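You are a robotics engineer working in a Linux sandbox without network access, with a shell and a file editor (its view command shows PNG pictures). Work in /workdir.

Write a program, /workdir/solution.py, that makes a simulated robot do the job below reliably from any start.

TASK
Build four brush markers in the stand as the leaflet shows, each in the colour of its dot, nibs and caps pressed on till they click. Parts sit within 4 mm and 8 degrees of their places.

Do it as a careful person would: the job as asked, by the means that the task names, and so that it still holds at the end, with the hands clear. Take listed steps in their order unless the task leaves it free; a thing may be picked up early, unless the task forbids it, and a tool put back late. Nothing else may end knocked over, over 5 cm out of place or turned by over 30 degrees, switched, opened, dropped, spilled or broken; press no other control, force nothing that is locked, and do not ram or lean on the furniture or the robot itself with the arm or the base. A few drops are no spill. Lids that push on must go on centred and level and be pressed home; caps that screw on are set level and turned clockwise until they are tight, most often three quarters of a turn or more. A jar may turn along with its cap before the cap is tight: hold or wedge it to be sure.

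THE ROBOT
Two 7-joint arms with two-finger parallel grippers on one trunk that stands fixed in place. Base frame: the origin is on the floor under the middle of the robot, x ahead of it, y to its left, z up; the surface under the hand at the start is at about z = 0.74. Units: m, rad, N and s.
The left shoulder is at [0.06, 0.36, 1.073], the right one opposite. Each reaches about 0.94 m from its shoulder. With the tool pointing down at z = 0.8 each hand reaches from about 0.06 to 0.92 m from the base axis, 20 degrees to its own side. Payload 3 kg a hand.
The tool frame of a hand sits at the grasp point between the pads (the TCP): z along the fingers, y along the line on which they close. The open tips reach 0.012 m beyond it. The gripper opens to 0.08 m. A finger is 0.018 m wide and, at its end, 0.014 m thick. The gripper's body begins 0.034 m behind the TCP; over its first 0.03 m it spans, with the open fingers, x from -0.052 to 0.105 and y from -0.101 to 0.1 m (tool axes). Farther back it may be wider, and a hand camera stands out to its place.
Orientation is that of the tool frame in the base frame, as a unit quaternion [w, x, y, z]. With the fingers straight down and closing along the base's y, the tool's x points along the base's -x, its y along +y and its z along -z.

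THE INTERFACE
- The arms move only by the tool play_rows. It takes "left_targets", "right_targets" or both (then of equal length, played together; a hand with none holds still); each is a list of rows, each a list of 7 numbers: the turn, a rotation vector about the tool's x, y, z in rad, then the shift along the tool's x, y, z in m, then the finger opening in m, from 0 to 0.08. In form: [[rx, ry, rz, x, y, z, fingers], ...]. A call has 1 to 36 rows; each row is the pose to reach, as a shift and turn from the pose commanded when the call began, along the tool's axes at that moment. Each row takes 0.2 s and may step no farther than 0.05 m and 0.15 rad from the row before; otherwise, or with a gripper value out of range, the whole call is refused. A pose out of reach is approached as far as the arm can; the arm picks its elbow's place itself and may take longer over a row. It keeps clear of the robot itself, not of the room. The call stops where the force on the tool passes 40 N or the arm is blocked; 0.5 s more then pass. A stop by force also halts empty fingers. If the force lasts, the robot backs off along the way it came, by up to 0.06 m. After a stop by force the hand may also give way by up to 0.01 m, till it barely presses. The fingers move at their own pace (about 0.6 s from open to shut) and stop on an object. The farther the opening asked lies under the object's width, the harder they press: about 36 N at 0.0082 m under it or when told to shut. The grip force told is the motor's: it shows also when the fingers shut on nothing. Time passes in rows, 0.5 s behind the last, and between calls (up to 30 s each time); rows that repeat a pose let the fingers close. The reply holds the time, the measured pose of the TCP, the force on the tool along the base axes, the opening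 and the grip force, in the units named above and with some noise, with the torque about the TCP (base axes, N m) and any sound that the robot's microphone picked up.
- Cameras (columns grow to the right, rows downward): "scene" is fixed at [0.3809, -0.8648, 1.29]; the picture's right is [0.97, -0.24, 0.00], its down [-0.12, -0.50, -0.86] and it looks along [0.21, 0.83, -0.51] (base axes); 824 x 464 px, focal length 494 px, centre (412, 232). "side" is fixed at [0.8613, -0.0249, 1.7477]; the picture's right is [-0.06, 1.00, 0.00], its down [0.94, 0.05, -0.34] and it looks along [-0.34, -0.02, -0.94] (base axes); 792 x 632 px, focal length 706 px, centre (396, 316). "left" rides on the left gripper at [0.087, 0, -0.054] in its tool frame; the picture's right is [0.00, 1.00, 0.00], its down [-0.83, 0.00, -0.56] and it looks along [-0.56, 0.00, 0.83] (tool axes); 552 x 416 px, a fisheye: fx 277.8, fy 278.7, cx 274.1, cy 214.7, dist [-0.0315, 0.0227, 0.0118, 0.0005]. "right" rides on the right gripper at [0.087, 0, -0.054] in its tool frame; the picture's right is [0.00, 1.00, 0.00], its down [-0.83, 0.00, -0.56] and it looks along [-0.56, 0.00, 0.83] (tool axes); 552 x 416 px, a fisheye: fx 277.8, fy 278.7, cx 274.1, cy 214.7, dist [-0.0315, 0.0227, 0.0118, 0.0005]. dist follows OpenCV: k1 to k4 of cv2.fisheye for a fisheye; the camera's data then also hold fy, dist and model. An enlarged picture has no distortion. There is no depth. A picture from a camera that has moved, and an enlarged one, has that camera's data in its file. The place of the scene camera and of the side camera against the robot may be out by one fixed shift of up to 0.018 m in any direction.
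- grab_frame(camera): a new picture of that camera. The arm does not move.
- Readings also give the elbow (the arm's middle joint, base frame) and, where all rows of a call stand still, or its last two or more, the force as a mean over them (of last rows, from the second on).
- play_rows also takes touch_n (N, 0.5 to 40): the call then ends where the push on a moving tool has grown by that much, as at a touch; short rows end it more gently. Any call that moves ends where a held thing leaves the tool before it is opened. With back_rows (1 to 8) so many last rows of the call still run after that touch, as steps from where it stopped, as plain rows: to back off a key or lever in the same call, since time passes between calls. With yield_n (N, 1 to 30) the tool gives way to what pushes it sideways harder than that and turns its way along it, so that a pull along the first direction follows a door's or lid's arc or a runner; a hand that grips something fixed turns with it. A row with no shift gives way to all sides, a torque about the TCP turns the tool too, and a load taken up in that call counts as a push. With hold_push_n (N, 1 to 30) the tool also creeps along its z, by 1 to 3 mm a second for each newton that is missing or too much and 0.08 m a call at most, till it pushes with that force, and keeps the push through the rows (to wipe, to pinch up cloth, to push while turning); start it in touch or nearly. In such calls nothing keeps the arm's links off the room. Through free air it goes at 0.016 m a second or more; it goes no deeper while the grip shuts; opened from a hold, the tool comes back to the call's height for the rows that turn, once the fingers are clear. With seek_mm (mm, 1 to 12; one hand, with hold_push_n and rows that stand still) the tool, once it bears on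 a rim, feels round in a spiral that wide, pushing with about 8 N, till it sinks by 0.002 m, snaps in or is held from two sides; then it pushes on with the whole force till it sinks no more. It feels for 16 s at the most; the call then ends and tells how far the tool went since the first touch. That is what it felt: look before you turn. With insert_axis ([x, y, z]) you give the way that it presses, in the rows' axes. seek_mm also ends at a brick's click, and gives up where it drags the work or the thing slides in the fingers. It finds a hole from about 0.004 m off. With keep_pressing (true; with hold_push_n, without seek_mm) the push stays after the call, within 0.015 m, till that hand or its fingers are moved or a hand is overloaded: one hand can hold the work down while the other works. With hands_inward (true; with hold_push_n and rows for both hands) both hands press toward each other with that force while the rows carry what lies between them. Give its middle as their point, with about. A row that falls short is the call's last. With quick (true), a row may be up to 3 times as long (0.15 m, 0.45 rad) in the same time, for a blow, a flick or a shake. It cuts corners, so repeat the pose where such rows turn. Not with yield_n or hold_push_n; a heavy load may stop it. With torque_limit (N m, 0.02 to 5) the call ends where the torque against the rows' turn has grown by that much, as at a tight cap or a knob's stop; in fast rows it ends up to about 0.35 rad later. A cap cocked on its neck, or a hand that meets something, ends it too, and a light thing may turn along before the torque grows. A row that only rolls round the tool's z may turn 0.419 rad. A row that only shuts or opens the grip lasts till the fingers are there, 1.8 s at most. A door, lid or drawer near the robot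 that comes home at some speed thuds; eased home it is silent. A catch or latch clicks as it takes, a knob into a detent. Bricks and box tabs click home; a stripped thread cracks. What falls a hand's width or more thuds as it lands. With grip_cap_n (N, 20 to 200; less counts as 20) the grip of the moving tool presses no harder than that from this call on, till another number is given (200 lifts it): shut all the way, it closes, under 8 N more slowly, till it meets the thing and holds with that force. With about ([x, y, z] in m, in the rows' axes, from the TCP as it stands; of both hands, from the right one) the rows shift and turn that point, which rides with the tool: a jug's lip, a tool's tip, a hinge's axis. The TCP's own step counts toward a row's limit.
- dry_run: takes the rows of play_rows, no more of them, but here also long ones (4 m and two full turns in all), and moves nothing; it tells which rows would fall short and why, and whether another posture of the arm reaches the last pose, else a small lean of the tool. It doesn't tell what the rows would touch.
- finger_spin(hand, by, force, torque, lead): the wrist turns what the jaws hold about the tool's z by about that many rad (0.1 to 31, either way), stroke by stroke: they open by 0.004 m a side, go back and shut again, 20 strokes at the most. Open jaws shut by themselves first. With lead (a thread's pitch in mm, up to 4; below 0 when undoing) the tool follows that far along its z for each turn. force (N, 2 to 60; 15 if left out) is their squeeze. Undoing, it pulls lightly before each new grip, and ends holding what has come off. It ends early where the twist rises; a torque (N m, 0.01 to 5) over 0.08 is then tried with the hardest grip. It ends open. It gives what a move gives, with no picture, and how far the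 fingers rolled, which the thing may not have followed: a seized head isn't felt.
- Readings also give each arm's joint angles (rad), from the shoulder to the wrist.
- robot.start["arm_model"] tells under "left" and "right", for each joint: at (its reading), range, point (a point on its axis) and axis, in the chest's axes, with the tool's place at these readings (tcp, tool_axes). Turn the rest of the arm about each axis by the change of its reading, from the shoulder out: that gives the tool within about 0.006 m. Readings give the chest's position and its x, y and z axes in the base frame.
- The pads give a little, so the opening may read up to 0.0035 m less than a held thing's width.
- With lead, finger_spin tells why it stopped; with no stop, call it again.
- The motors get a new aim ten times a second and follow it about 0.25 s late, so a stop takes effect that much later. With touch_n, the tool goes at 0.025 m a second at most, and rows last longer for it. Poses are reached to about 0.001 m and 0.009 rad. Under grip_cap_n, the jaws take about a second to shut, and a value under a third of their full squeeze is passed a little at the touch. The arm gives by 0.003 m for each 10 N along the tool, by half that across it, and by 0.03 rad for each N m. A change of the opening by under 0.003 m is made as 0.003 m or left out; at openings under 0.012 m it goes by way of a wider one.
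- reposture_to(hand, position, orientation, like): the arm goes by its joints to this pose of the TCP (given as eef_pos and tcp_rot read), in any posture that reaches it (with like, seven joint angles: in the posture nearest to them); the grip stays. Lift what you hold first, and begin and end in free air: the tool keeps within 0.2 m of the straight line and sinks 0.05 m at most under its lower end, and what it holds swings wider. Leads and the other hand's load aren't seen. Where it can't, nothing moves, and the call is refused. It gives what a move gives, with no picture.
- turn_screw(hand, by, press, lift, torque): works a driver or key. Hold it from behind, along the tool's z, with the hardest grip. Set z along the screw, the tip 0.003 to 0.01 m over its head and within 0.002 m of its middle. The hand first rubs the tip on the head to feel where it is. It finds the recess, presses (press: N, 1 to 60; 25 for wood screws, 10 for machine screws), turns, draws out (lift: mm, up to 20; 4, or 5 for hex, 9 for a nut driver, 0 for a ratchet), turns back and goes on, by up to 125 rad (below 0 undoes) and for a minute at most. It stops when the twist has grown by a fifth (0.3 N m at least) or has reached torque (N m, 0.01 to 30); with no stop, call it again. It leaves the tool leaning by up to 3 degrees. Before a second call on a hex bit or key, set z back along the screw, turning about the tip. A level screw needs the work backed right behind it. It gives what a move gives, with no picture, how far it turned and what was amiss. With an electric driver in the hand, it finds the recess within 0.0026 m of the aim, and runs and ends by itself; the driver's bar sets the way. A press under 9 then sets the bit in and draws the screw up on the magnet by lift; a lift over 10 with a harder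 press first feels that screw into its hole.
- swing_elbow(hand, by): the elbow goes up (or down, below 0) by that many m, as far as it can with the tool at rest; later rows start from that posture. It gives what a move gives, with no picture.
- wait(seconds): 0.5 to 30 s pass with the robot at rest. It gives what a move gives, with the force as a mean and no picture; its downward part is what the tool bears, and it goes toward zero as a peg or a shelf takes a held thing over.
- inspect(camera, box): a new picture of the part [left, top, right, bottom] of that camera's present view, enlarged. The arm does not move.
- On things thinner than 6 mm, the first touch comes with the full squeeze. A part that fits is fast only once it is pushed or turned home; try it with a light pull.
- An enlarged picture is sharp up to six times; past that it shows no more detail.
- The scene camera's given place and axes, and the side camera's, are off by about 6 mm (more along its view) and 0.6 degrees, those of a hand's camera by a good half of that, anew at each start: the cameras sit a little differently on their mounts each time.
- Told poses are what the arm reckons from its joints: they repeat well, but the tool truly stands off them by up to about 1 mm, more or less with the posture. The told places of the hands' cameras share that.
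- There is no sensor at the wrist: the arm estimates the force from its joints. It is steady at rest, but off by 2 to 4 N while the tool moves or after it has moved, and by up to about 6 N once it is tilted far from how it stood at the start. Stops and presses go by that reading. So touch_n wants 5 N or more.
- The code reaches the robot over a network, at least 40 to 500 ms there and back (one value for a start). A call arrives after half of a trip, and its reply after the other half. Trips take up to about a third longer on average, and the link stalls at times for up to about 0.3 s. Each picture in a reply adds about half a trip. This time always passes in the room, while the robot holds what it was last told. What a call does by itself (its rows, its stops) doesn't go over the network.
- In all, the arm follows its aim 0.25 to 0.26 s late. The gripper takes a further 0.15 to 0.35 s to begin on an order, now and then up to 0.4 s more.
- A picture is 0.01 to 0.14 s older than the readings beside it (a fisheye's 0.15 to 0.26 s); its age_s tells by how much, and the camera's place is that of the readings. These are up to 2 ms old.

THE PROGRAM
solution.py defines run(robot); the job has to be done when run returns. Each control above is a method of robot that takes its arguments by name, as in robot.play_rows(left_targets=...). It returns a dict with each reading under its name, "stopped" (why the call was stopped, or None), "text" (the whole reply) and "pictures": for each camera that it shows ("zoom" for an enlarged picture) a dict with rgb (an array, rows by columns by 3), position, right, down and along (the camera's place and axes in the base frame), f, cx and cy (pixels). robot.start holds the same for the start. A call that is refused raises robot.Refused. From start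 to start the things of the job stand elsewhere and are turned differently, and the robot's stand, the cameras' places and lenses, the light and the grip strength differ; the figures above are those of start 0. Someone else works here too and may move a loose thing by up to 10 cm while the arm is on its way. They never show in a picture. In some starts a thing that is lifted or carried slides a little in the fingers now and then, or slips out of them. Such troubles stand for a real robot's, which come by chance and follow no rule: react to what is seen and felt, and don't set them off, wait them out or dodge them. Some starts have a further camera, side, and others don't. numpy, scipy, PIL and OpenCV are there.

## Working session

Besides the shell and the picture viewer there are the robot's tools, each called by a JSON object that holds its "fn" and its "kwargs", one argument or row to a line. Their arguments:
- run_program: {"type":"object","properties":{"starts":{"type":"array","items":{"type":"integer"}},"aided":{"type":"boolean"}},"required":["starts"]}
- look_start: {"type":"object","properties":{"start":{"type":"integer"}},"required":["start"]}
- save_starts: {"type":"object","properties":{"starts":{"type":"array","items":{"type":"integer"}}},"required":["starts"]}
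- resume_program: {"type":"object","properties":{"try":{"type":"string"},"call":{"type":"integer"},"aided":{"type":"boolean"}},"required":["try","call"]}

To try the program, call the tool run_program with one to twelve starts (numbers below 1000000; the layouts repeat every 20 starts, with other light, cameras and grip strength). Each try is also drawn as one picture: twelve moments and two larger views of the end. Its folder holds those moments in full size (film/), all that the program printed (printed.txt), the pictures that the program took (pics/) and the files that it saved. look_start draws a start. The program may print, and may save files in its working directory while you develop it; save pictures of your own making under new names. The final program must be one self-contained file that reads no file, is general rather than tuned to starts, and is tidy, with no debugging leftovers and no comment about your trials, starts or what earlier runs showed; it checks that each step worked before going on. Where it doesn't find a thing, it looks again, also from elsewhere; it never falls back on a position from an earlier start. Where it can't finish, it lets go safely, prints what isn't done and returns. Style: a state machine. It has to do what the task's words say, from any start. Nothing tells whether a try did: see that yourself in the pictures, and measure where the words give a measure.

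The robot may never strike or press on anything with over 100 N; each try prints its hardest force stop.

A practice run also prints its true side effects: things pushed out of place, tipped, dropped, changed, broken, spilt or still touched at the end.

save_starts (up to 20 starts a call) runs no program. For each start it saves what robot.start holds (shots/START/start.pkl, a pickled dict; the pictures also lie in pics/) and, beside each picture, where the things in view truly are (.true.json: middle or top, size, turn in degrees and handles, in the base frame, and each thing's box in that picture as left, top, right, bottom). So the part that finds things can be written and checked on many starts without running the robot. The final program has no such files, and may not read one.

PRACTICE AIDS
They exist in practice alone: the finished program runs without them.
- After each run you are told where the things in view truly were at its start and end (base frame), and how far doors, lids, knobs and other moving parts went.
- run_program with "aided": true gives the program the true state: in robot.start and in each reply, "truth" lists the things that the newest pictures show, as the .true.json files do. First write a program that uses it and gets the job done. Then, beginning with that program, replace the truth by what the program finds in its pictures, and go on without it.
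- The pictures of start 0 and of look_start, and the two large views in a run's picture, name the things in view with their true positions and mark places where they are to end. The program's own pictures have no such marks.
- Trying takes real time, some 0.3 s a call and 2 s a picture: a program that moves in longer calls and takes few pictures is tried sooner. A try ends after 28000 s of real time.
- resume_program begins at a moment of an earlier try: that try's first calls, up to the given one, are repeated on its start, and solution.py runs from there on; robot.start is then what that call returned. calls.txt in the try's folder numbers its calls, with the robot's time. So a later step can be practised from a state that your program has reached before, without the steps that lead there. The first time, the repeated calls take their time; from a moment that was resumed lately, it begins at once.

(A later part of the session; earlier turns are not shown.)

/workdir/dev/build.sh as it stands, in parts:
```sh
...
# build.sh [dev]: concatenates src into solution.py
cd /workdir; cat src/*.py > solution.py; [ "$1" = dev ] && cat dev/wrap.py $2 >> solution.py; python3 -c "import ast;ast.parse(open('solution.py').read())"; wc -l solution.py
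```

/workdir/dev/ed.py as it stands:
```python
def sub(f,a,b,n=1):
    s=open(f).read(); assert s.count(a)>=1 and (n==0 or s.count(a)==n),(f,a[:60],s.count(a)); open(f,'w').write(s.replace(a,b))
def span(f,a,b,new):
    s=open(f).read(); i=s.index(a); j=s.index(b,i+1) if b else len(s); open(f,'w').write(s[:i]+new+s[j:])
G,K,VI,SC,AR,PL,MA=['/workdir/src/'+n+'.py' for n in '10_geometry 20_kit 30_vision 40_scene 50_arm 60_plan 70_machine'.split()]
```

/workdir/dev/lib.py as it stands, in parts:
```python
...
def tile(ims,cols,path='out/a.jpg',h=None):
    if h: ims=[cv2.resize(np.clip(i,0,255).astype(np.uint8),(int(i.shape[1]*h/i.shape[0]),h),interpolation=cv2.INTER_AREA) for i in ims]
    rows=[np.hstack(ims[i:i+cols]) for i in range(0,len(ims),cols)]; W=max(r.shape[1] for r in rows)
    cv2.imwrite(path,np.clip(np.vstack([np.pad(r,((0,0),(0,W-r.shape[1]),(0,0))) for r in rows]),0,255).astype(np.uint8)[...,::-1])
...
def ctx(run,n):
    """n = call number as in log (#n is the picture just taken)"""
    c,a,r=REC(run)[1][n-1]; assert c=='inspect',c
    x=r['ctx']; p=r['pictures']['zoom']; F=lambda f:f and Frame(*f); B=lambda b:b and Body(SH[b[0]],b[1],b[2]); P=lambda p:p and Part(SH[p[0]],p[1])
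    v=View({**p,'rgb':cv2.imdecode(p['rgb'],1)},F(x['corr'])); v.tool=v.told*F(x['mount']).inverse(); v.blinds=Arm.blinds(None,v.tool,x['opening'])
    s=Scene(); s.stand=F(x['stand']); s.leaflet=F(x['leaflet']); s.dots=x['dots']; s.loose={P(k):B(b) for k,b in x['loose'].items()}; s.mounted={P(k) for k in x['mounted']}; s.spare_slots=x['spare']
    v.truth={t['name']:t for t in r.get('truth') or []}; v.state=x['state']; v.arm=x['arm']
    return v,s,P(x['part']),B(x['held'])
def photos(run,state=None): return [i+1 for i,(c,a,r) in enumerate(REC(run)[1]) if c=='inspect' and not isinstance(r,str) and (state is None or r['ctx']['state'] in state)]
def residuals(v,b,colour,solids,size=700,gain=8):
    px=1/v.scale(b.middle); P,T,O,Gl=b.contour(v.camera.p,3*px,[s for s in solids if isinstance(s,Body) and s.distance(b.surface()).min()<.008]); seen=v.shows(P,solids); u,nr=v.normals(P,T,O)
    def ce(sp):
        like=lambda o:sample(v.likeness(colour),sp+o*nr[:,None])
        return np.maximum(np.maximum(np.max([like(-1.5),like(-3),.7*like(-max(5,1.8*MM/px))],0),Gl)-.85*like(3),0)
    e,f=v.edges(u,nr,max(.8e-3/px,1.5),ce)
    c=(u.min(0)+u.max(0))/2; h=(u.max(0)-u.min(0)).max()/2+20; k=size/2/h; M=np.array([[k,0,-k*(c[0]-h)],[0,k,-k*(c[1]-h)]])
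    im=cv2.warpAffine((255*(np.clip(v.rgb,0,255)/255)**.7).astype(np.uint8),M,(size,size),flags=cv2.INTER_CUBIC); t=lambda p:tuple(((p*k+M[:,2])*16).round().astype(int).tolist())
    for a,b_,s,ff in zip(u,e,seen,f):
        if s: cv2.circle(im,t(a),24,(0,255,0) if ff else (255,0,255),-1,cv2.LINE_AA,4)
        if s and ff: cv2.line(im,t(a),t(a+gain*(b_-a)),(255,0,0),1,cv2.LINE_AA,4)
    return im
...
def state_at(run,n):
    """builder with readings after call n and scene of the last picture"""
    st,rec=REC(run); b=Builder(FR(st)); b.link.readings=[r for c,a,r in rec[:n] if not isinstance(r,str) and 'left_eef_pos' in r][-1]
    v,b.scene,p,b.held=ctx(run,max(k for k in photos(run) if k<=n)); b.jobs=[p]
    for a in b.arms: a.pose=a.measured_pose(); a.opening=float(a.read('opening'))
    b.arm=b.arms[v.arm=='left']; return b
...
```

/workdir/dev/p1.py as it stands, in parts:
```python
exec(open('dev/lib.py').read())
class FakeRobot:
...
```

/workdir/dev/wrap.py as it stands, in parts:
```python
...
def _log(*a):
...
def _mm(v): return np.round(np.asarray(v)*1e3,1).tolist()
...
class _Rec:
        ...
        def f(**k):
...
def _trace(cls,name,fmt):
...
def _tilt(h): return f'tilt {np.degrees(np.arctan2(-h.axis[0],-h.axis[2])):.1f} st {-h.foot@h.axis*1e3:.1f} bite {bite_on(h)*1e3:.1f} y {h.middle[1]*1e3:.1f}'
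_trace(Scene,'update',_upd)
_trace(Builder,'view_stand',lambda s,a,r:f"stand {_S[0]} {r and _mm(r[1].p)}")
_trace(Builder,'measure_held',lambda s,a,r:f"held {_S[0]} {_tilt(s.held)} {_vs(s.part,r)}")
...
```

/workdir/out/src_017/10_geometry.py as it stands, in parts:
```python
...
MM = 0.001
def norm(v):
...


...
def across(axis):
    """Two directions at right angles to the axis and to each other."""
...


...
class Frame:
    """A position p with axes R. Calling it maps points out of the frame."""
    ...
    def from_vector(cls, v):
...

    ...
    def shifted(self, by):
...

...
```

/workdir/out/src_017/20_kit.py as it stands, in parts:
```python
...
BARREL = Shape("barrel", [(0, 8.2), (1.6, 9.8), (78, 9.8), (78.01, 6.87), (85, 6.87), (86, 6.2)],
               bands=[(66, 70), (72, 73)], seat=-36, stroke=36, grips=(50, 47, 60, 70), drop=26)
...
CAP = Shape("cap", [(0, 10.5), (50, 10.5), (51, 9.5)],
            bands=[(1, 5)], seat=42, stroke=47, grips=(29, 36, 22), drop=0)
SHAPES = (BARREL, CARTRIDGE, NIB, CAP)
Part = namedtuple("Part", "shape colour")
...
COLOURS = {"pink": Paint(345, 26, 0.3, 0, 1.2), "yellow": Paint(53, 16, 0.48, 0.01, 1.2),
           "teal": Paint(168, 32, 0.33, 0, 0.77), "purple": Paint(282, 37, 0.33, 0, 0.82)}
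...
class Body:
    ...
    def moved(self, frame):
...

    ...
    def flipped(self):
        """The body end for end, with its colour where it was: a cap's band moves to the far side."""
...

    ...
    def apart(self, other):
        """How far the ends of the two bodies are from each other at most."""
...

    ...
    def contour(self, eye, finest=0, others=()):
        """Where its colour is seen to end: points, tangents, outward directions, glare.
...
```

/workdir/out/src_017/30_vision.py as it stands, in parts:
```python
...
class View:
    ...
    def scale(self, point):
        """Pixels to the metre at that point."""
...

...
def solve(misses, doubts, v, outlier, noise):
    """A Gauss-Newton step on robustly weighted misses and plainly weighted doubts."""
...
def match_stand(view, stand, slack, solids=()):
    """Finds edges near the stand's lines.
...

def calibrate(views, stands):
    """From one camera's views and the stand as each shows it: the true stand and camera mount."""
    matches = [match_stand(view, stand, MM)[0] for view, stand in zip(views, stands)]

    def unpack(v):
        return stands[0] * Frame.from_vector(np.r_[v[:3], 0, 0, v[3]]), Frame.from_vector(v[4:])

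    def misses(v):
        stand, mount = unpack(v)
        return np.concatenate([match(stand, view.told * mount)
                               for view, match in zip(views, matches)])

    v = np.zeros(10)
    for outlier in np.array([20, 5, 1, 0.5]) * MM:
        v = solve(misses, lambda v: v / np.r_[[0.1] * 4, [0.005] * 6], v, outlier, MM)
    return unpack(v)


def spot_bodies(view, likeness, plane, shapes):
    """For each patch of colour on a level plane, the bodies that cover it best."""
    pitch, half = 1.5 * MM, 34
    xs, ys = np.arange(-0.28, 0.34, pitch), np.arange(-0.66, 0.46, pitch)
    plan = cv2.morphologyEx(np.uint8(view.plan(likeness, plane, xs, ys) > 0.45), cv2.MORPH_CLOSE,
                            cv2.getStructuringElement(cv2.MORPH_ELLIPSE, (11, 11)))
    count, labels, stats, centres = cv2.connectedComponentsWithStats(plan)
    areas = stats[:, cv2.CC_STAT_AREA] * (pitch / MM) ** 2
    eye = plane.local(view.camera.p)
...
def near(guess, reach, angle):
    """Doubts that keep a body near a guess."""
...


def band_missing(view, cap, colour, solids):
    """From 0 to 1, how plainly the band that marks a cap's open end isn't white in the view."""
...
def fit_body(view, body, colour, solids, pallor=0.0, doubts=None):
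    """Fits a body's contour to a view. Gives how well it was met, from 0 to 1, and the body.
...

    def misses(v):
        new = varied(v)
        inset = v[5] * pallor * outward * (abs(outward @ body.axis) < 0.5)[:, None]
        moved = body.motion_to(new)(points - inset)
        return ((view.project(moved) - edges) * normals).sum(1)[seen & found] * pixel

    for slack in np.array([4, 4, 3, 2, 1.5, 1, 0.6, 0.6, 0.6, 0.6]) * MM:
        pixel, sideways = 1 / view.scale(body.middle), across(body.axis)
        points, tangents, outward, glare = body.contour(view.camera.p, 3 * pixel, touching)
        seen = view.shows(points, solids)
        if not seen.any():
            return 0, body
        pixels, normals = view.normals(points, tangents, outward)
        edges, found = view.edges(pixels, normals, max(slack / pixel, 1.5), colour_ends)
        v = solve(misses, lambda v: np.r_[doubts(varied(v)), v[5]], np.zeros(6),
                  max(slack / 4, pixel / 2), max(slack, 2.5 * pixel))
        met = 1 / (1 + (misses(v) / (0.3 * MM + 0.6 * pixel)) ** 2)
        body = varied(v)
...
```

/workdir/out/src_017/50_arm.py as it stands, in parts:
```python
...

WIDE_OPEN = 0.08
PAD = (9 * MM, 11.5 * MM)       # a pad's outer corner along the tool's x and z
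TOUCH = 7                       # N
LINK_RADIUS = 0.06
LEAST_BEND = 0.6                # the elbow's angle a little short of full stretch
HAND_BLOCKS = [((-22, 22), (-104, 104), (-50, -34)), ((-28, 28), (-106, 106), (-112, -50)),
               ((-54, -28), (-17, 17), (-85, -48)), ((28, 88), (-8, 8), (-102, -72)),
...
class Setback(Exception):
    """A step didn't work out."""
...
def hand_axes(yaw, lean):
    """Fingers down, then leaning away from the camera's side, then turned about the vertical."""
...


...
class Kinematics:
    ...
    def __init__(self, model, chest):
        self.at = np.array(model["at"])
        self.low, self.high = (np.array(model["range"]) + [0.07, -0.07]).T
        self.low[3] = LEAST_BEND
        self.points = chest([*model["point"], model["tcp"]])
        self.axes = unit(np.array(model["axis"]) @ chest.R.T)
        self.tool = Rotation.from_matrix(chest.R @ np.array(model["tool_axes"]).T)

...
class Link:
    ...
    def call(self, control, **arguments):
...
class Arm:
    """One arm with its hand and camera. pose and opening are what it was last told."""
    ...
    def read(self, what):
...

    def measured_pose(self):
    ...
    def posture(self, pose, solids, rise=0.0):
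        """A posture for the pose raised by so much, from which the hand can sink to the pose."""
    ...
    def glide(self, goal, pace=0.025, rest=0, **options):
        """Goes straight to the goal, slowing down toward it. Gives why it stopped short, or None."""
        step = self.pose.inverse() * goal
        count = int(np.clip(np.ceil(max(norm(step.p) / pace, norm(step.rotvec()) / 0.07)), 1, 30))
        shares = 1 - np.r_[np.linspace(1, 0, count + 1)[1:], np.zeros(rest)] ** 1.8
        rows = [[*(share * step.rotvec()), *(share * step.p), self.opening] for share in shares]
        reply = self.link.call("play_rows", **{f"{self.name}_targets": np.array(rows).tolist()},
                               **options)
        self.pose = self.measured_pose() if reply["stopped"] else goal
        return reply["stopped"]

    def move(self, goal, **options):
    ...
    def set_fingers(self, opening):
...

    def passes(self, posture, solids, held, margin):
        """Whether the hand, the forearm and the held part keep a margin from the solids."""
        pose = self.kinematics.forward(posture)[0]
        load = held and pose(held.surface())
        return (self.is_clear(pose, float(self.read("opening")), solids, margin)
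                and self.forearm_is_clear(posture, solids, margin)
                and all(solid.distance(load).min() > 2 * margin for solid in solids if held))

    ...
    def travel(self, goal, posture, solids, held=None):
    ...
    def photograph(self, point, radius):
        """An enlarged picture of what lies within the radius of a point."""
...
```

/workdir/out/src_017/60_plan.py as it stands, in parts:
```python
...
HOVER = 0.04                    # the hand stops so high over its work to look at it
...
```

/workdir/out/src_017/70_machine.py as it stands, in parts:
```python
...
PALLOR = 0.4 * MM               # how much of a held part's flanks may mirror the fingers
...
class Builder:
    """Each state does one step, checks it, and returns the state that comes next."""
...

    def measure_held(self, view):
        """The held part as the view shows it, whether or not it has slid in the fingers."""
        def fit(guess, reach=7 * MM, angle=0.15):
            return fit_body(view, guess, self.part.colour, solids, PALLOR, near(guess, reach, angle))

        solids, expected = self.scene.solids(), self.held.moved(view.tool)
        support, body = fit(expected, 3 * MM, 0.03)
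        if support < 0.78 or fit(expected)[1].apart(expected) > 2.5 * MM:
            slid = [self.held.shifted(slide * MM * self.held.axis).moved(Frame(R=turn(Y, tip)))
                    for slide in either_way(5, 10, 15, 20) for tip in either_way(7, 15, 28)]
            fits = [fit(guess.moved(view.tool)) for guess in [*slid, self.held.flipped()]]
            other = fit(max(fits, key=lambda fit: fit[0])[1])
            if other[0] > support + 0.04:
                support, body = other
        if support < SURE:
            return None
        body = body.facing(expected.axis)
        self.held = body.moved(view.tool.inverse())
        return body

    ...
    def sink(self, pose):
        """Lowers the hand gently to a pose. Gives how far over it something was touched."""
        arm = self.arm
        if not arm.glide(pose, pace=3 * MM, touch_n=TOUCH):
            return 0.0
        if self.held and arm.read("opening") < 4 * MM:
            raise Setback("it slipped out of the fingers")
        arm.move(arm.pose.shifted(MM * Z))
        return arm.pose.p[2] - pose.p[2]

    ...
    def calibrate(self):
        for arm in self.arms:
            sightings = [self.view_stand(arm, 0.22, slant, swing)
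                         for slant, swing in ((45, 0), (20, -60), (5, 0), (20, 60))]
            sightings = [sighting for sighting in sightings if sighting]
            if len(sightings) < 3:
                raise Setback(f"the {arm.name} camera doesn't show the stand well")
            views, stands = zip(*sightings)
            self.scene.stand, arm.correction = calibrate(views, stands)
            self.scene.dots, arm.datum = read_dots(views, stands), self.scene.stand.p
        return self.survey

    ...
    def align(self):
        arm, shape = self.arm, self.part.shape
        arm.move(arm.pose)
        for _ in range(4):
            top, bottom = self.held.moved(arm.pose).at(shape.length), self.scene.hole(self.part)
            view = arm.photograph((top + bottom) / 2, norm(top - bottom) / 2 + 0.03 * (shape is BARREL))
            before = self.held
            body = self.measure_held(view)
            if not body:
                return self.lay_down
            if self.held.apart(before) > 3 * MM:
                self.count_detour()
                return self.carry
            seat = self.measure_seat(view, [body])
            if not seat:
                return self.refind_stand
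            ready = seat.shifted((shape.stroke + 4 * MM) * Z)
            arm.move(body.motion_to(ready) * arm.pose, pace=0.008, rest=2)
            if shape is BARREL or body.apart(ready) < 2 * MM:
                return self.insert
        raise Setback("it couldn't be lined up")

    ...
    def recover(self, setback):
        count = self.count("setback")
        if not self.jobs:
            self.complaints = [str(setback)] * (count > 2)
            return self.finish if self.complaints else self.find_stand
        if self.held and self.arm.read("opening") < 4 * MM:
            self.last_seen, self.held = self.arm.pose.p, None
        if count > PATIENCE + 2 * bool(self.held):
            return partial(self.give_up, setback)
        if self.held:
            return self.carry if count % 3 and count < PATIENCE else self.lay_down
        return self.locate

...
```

```bash
cd /workdir && python3 - <<'E'
exec(open('dev/ed.py').read())
sub(AR,"LEAST_BEND = 0.6                # the elbow's angle a little short of full stretch\n","BENDS = (0.6, 2.88)             # the elbow, short of full stretch and of folding onto the base\n")
sub(AR,"self.low[3] = LEAST_BEND","self.low[3], self.high[3] = BENDS")
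sub(AR,"WIDE_OPEN = 0.08\n","WIDE_OPEN = 0.08\nFINGERTIP = 12 * MM\n")
sub(AR,'''        self.pose = self.measured_pose() if reply["stopped"] else goal
        return reply["stopped"]
''','''        stopped = reply["stopped"] or ("out of reach" if "out of reach" in reply["text"] else None)
        self.pose = self.measured_pose() if stopped else goal
        return stopped
''')
sub(VI,"body.contour(view.camera.p, 3 * pixel, touching)","body.contour(view.camera.p, finest, touching)")
sub(VI,"        pixel, sideways = 1 / view.scale(body.middle), across(body.axis)\n","        pixel, sideways = 1 / view.scale(body.middle), across(body.axis)\n        finest = max(3 * pixel, 1.5 * MM)\n")
span(VI,"def calibrate(","def spot_bodies",'''def calibrate(views, stands, felt=None):
    """The true stand and camera mount, from one camera's views and the stand as each shows it.

    Where the height of the stand's top has been felt, it is kept to that.
    """
    matches = [match_stand(view, stand, MM)[0] for view, stand in zip(views, stands)]

    def unpack(v):
        return stands[0] * Frame.from_vector(np.r_[v[:3], 0, 0, v[3]]), Frame.from_vector(v[4:])

    def misses(v):
        stand, mount = unpack(v)
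        return np.concatenate([match(stand, view.told * mount)
                               for view, match in zip(views, matches)])

    def doubts(v):
        off = stands[0].p[2] + v[2] - felt if felt else 0
        return np.r_[v[:4] / 0.1, v[4:] / 0.005, off / (0.02 * MM)]

    v = np.zeros(10)
    for outlier in np.array([20, 5, 1, 0.5]) * MM:
        v = solve(misses, doubts, v, outlier, MM)
    return unpack(v)


''')
sub(MA,'''            self.scene.stand, arm.correction = calibrate(views, stands)
''','''            self.scene.stand, _ = calibrate(views, stands)
            self.scene.stand, arm.correction = calibrate(views, stands, self.feel_stand())
''')
sub(MA,'''    def measure_held(self, view):''','''    def feel_stand(self):
        """The height of the stand's top, felt lightly with the fingertips, or None."""
        arm, stand, solids = self.arm, self.scene.stand, self.scene.solids()
        pose = stand * Frame(FINGERTIP * Z, hand_axes(0, 0))
        arm.set_fingers(0)
        arm.travel(pose.shifted(HOVER * Z), arm.posture(pose, solids, HOVER), solids)
        self.sink(pose.shifted(7 * MM * Z))
        touched = arm.glide(pose.shifted(-9 * MM * Z), pace=MM / 2, touch_n=TOUCH)
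        height = arm.pose.p[2] - FINGERTIP
        arm.move(pose.shifted(HOVER * Z))
        arm.set_fingers(WIDE_OPEN)
        return height if touched and abs(height - stand.p[2]) < 6 * MM else None

    def measure_held(self, view):''')
sub(MA,'''        if self.held and arm.read("opening") < 4 * MM:
            raise''','''        if self.held and arm.is_empty():
            raise''')
sub(MA,'''        if self.held and self.arm.read("opening") < 4 * MM:''','''        if self.held and self.arm.is_empty():''')
sub(AR,'''    def passes(self''','''    def is_empty(self):
        """Whether the fingers, given time to close, have shut on nothing."""
        self.link.call("wait", seconds=1)
        return self.read("opening") < 2.5 * MM

    def passes(self''')
sub('dev/wrap.py',"_trace(Scene,'update',_upd)","_trace(Scene,'update',_upd)\n_trace(Builder,'feel_stand',lambda s,a,r:f'felt {r} seen {s.scene.stand.p[2]:.4f}')")
sub('dev/lib.py',"b.contour(v.camera.p,3*px,","b.contour(v.camera.p,max(3*px,.0015),")
E
cat > dev/drop.py <<'E'

# ---- dev: injected drops
_RNG=[None]; _ARM=[0]; _LEFT=[None]
_g0=Builder.grasp
def _g1(self,held):
    if _RNG[0] is None:
        _RNG[0]=np.random.default_rng(int(self.link.robot.start['pictures']['left']['rgb'].sum())%99991)
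        _LEFT[0]={Part(s,list(COLOURS)[_RNG[0].integers(4)]) for s in SHAPES}
    r=_g0(self,held)
    if self.part in _LEFT[0] and not self.early: _LEFT[0].remove(self.part); _ARM[0]=1
    return r
Builder.grasp=_g1
_f0=Arm.follow
def _f1(self,path):
    if not _ARM[0]: return _f0(self,path)
    _ARM[0]=0; u=_RNG[0].uniform(.08,.9); _f0(self,path[:max(2,int(u*len(path)))])
    _log('INJECT',round(u,2),_mm(self.pose.p)); self.set_fingers(float(self.read('opening'))+.012); self.set_fingers(0)
    raise Setback('injected drop')
Arm.follow=_f1
E
cat dev/build.sh; sh dev/build.sh dev dev/drop.py
python3 - <<'E'
exec(open('dev/lib.py').read())
b=state_at('017_start69',484); v=ctx('017_start69',484)[0]; h=b.held; b.measure_held(v); print(b.held.apart(h))
E
(timeout 500 python3 dev/p1.py 2 7 > out/p.txt &); timeout 500 python3 dev/p1.py 4 15; cat out/p.txt
```

```text
#!/bin/sh
# build.sh [dev]: concatenates src into solution.py
cd /workdir; cat src/*.py > solution.py; [ "$1" = dev ] && cat dev/wrap.py $2 >> solution.py; python3 -c "import ast;ast.parse(open('solution.py').read())"; wc -l solution.py
2019 solution.py
0.0563007291984305
4 | | r,r r*,SQ55(5s) r SQ25(4s),SQ25(4s) | r,r r,r* r,r r,r* | 16s leaf 0.81 [0.18 0.01] 6.0
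15 | | SHOVE20@90(10s),SHOVE20@90(10s) l,l* r12 l*,l | r,r r,r r,r r,r | 22s leaf 0.88 [0.22 0.06] -11.0
2 | | r,SQ55(4s) r*,HIND(3s) r,r r,r | r,r r,r* r,r r*,r | 11s leaf 0.89 [ 0.22 -0.  ] 6.0
7 | | r,r l,l r,r r,r | r,r r,r* r*,r r,r | 3s leaf 0.80 [ 0.21 -0.1 ] 11.0
```

```bash
cd /workdir && cat > dev/h1.py <<'E'
exec(open('dev/lib.py').read())
R=[]
for run in sorted(os.path.basename(r) for r in glob.glob('runs/'+sys.argv[1]+'_*')):
    for n in photos(run,['align']):
        v,s,p,h=ctx(run,n)
        if p.shape is not CAP: continue
        so=s.solids(); fit=lambda g,r=7*MM,a=.15:fit_body(v,g,p.colour,so,PALLOR,near(g,r,a))
        e=h.moved(v.tool); a=fit(e,3*MM,.03); a2=fit(e); f=fit(fit(e.flipped())[1])
        R.append((round(max(a[0],a2[0])-f[0],2),run[:3]+'_'+run[9:],n,p.colour[:2],*np.round([a[0],a2[0],f[0],band_missing(v,a[1],p.colour,so),band_missing(v,f[1],p.colour,so)],2).tolist()))
R.sort(); print(len(R)); [print(*r) for r in R[:10]]; print(np.quantile([r[0] for r in R],[.1,.25,.5,.75]),np.quantile([r[4] for r in R],[0,.02,.1,.25,.5,.75]))
E
python3 dev/h1.py 017; python3 - <<'E'
exec(open('dev/lib.py').read())
v,s,p,h=ctx('017_start69',484); e=h.moved(v.tool); so=s.solids(); fit=lambda g,r=7*MM,a=.15:fit_body(v,g,p.colour,so,PALLOR,near(g,r,a))
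tile([cv2.resize((255*(v.rgb/255)**.7),(450,450))]+[residuals(v,b,p.colour,so,450) for _,b in (fit(e),fit(fit(e.flipped())[1]))],3)
E
```

```text
82
-0.04 017_69 484 ye 0.72 0.73 0.77 0.0 0.0
-0.0 017_59 468 ye 0.86 0.85 0.86 0.0 0.0
-0.0 017_62 541 pi 0.99 0.99 0.99 0.0 0.0
0.08 017_53 419 te 0.98 0.96 0.9 0.0 0.0
0.09 017_59 501 pi 0.99 0.99 0.9 0.0 0.0
0.09 017_69 507 ye 0.78 0.76 0.69 0.0 0.0
0.13 017_53 391 pu 0.97 0.97 0.84 0.0 0.0
0.15 017_55 380 pu 0.99 0.99 0.84 0.0 0.0
0.16 017_60 423 pu 0.91 0.91 0.76 0.0 0.0
0.17 017_62 510 ye 0.89 0.9 0.72 0.0 0.0
[0.161  0.2425 0.39   0.4675] [0.72   0.7686 0.86   0.9125 0.96   0.98  ]
```

View /workdir/out/a.jpg

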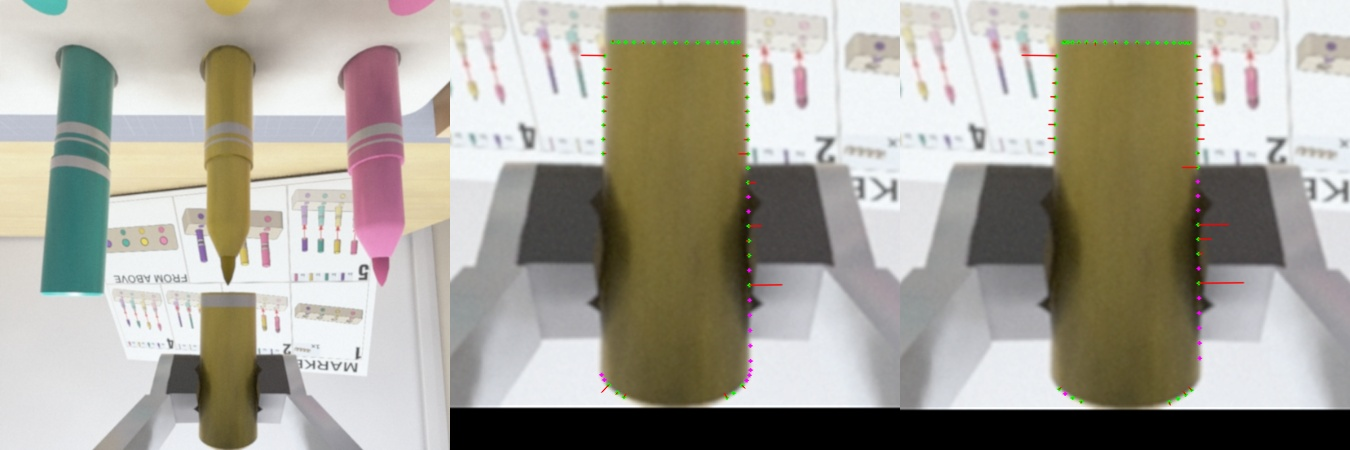

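```bash
cd /workdir && python3 - <<'E'
exec(open('dev/ed.py').read())
sub(MA,"            if other[0] > support + 0.04:","            if other[0] > support + (0.04 if other[1].axis @ body.axis > 0 else 0.1):")
sub(MA,'''            view = arm.photograph((top + bottom) / 2, norm(top - bottom) / 2 + 0.03 * (shape is BARREL))
''','''            radius = norm(top - bottom) / 2 + (0.03 if shape is BARREL else 0.004)
            view = arm.photograph((top + bottom) / 2, radius)
''')
E
sh dev/build.sh dev dev/drop.py
```

```text
2020 solution.py
```

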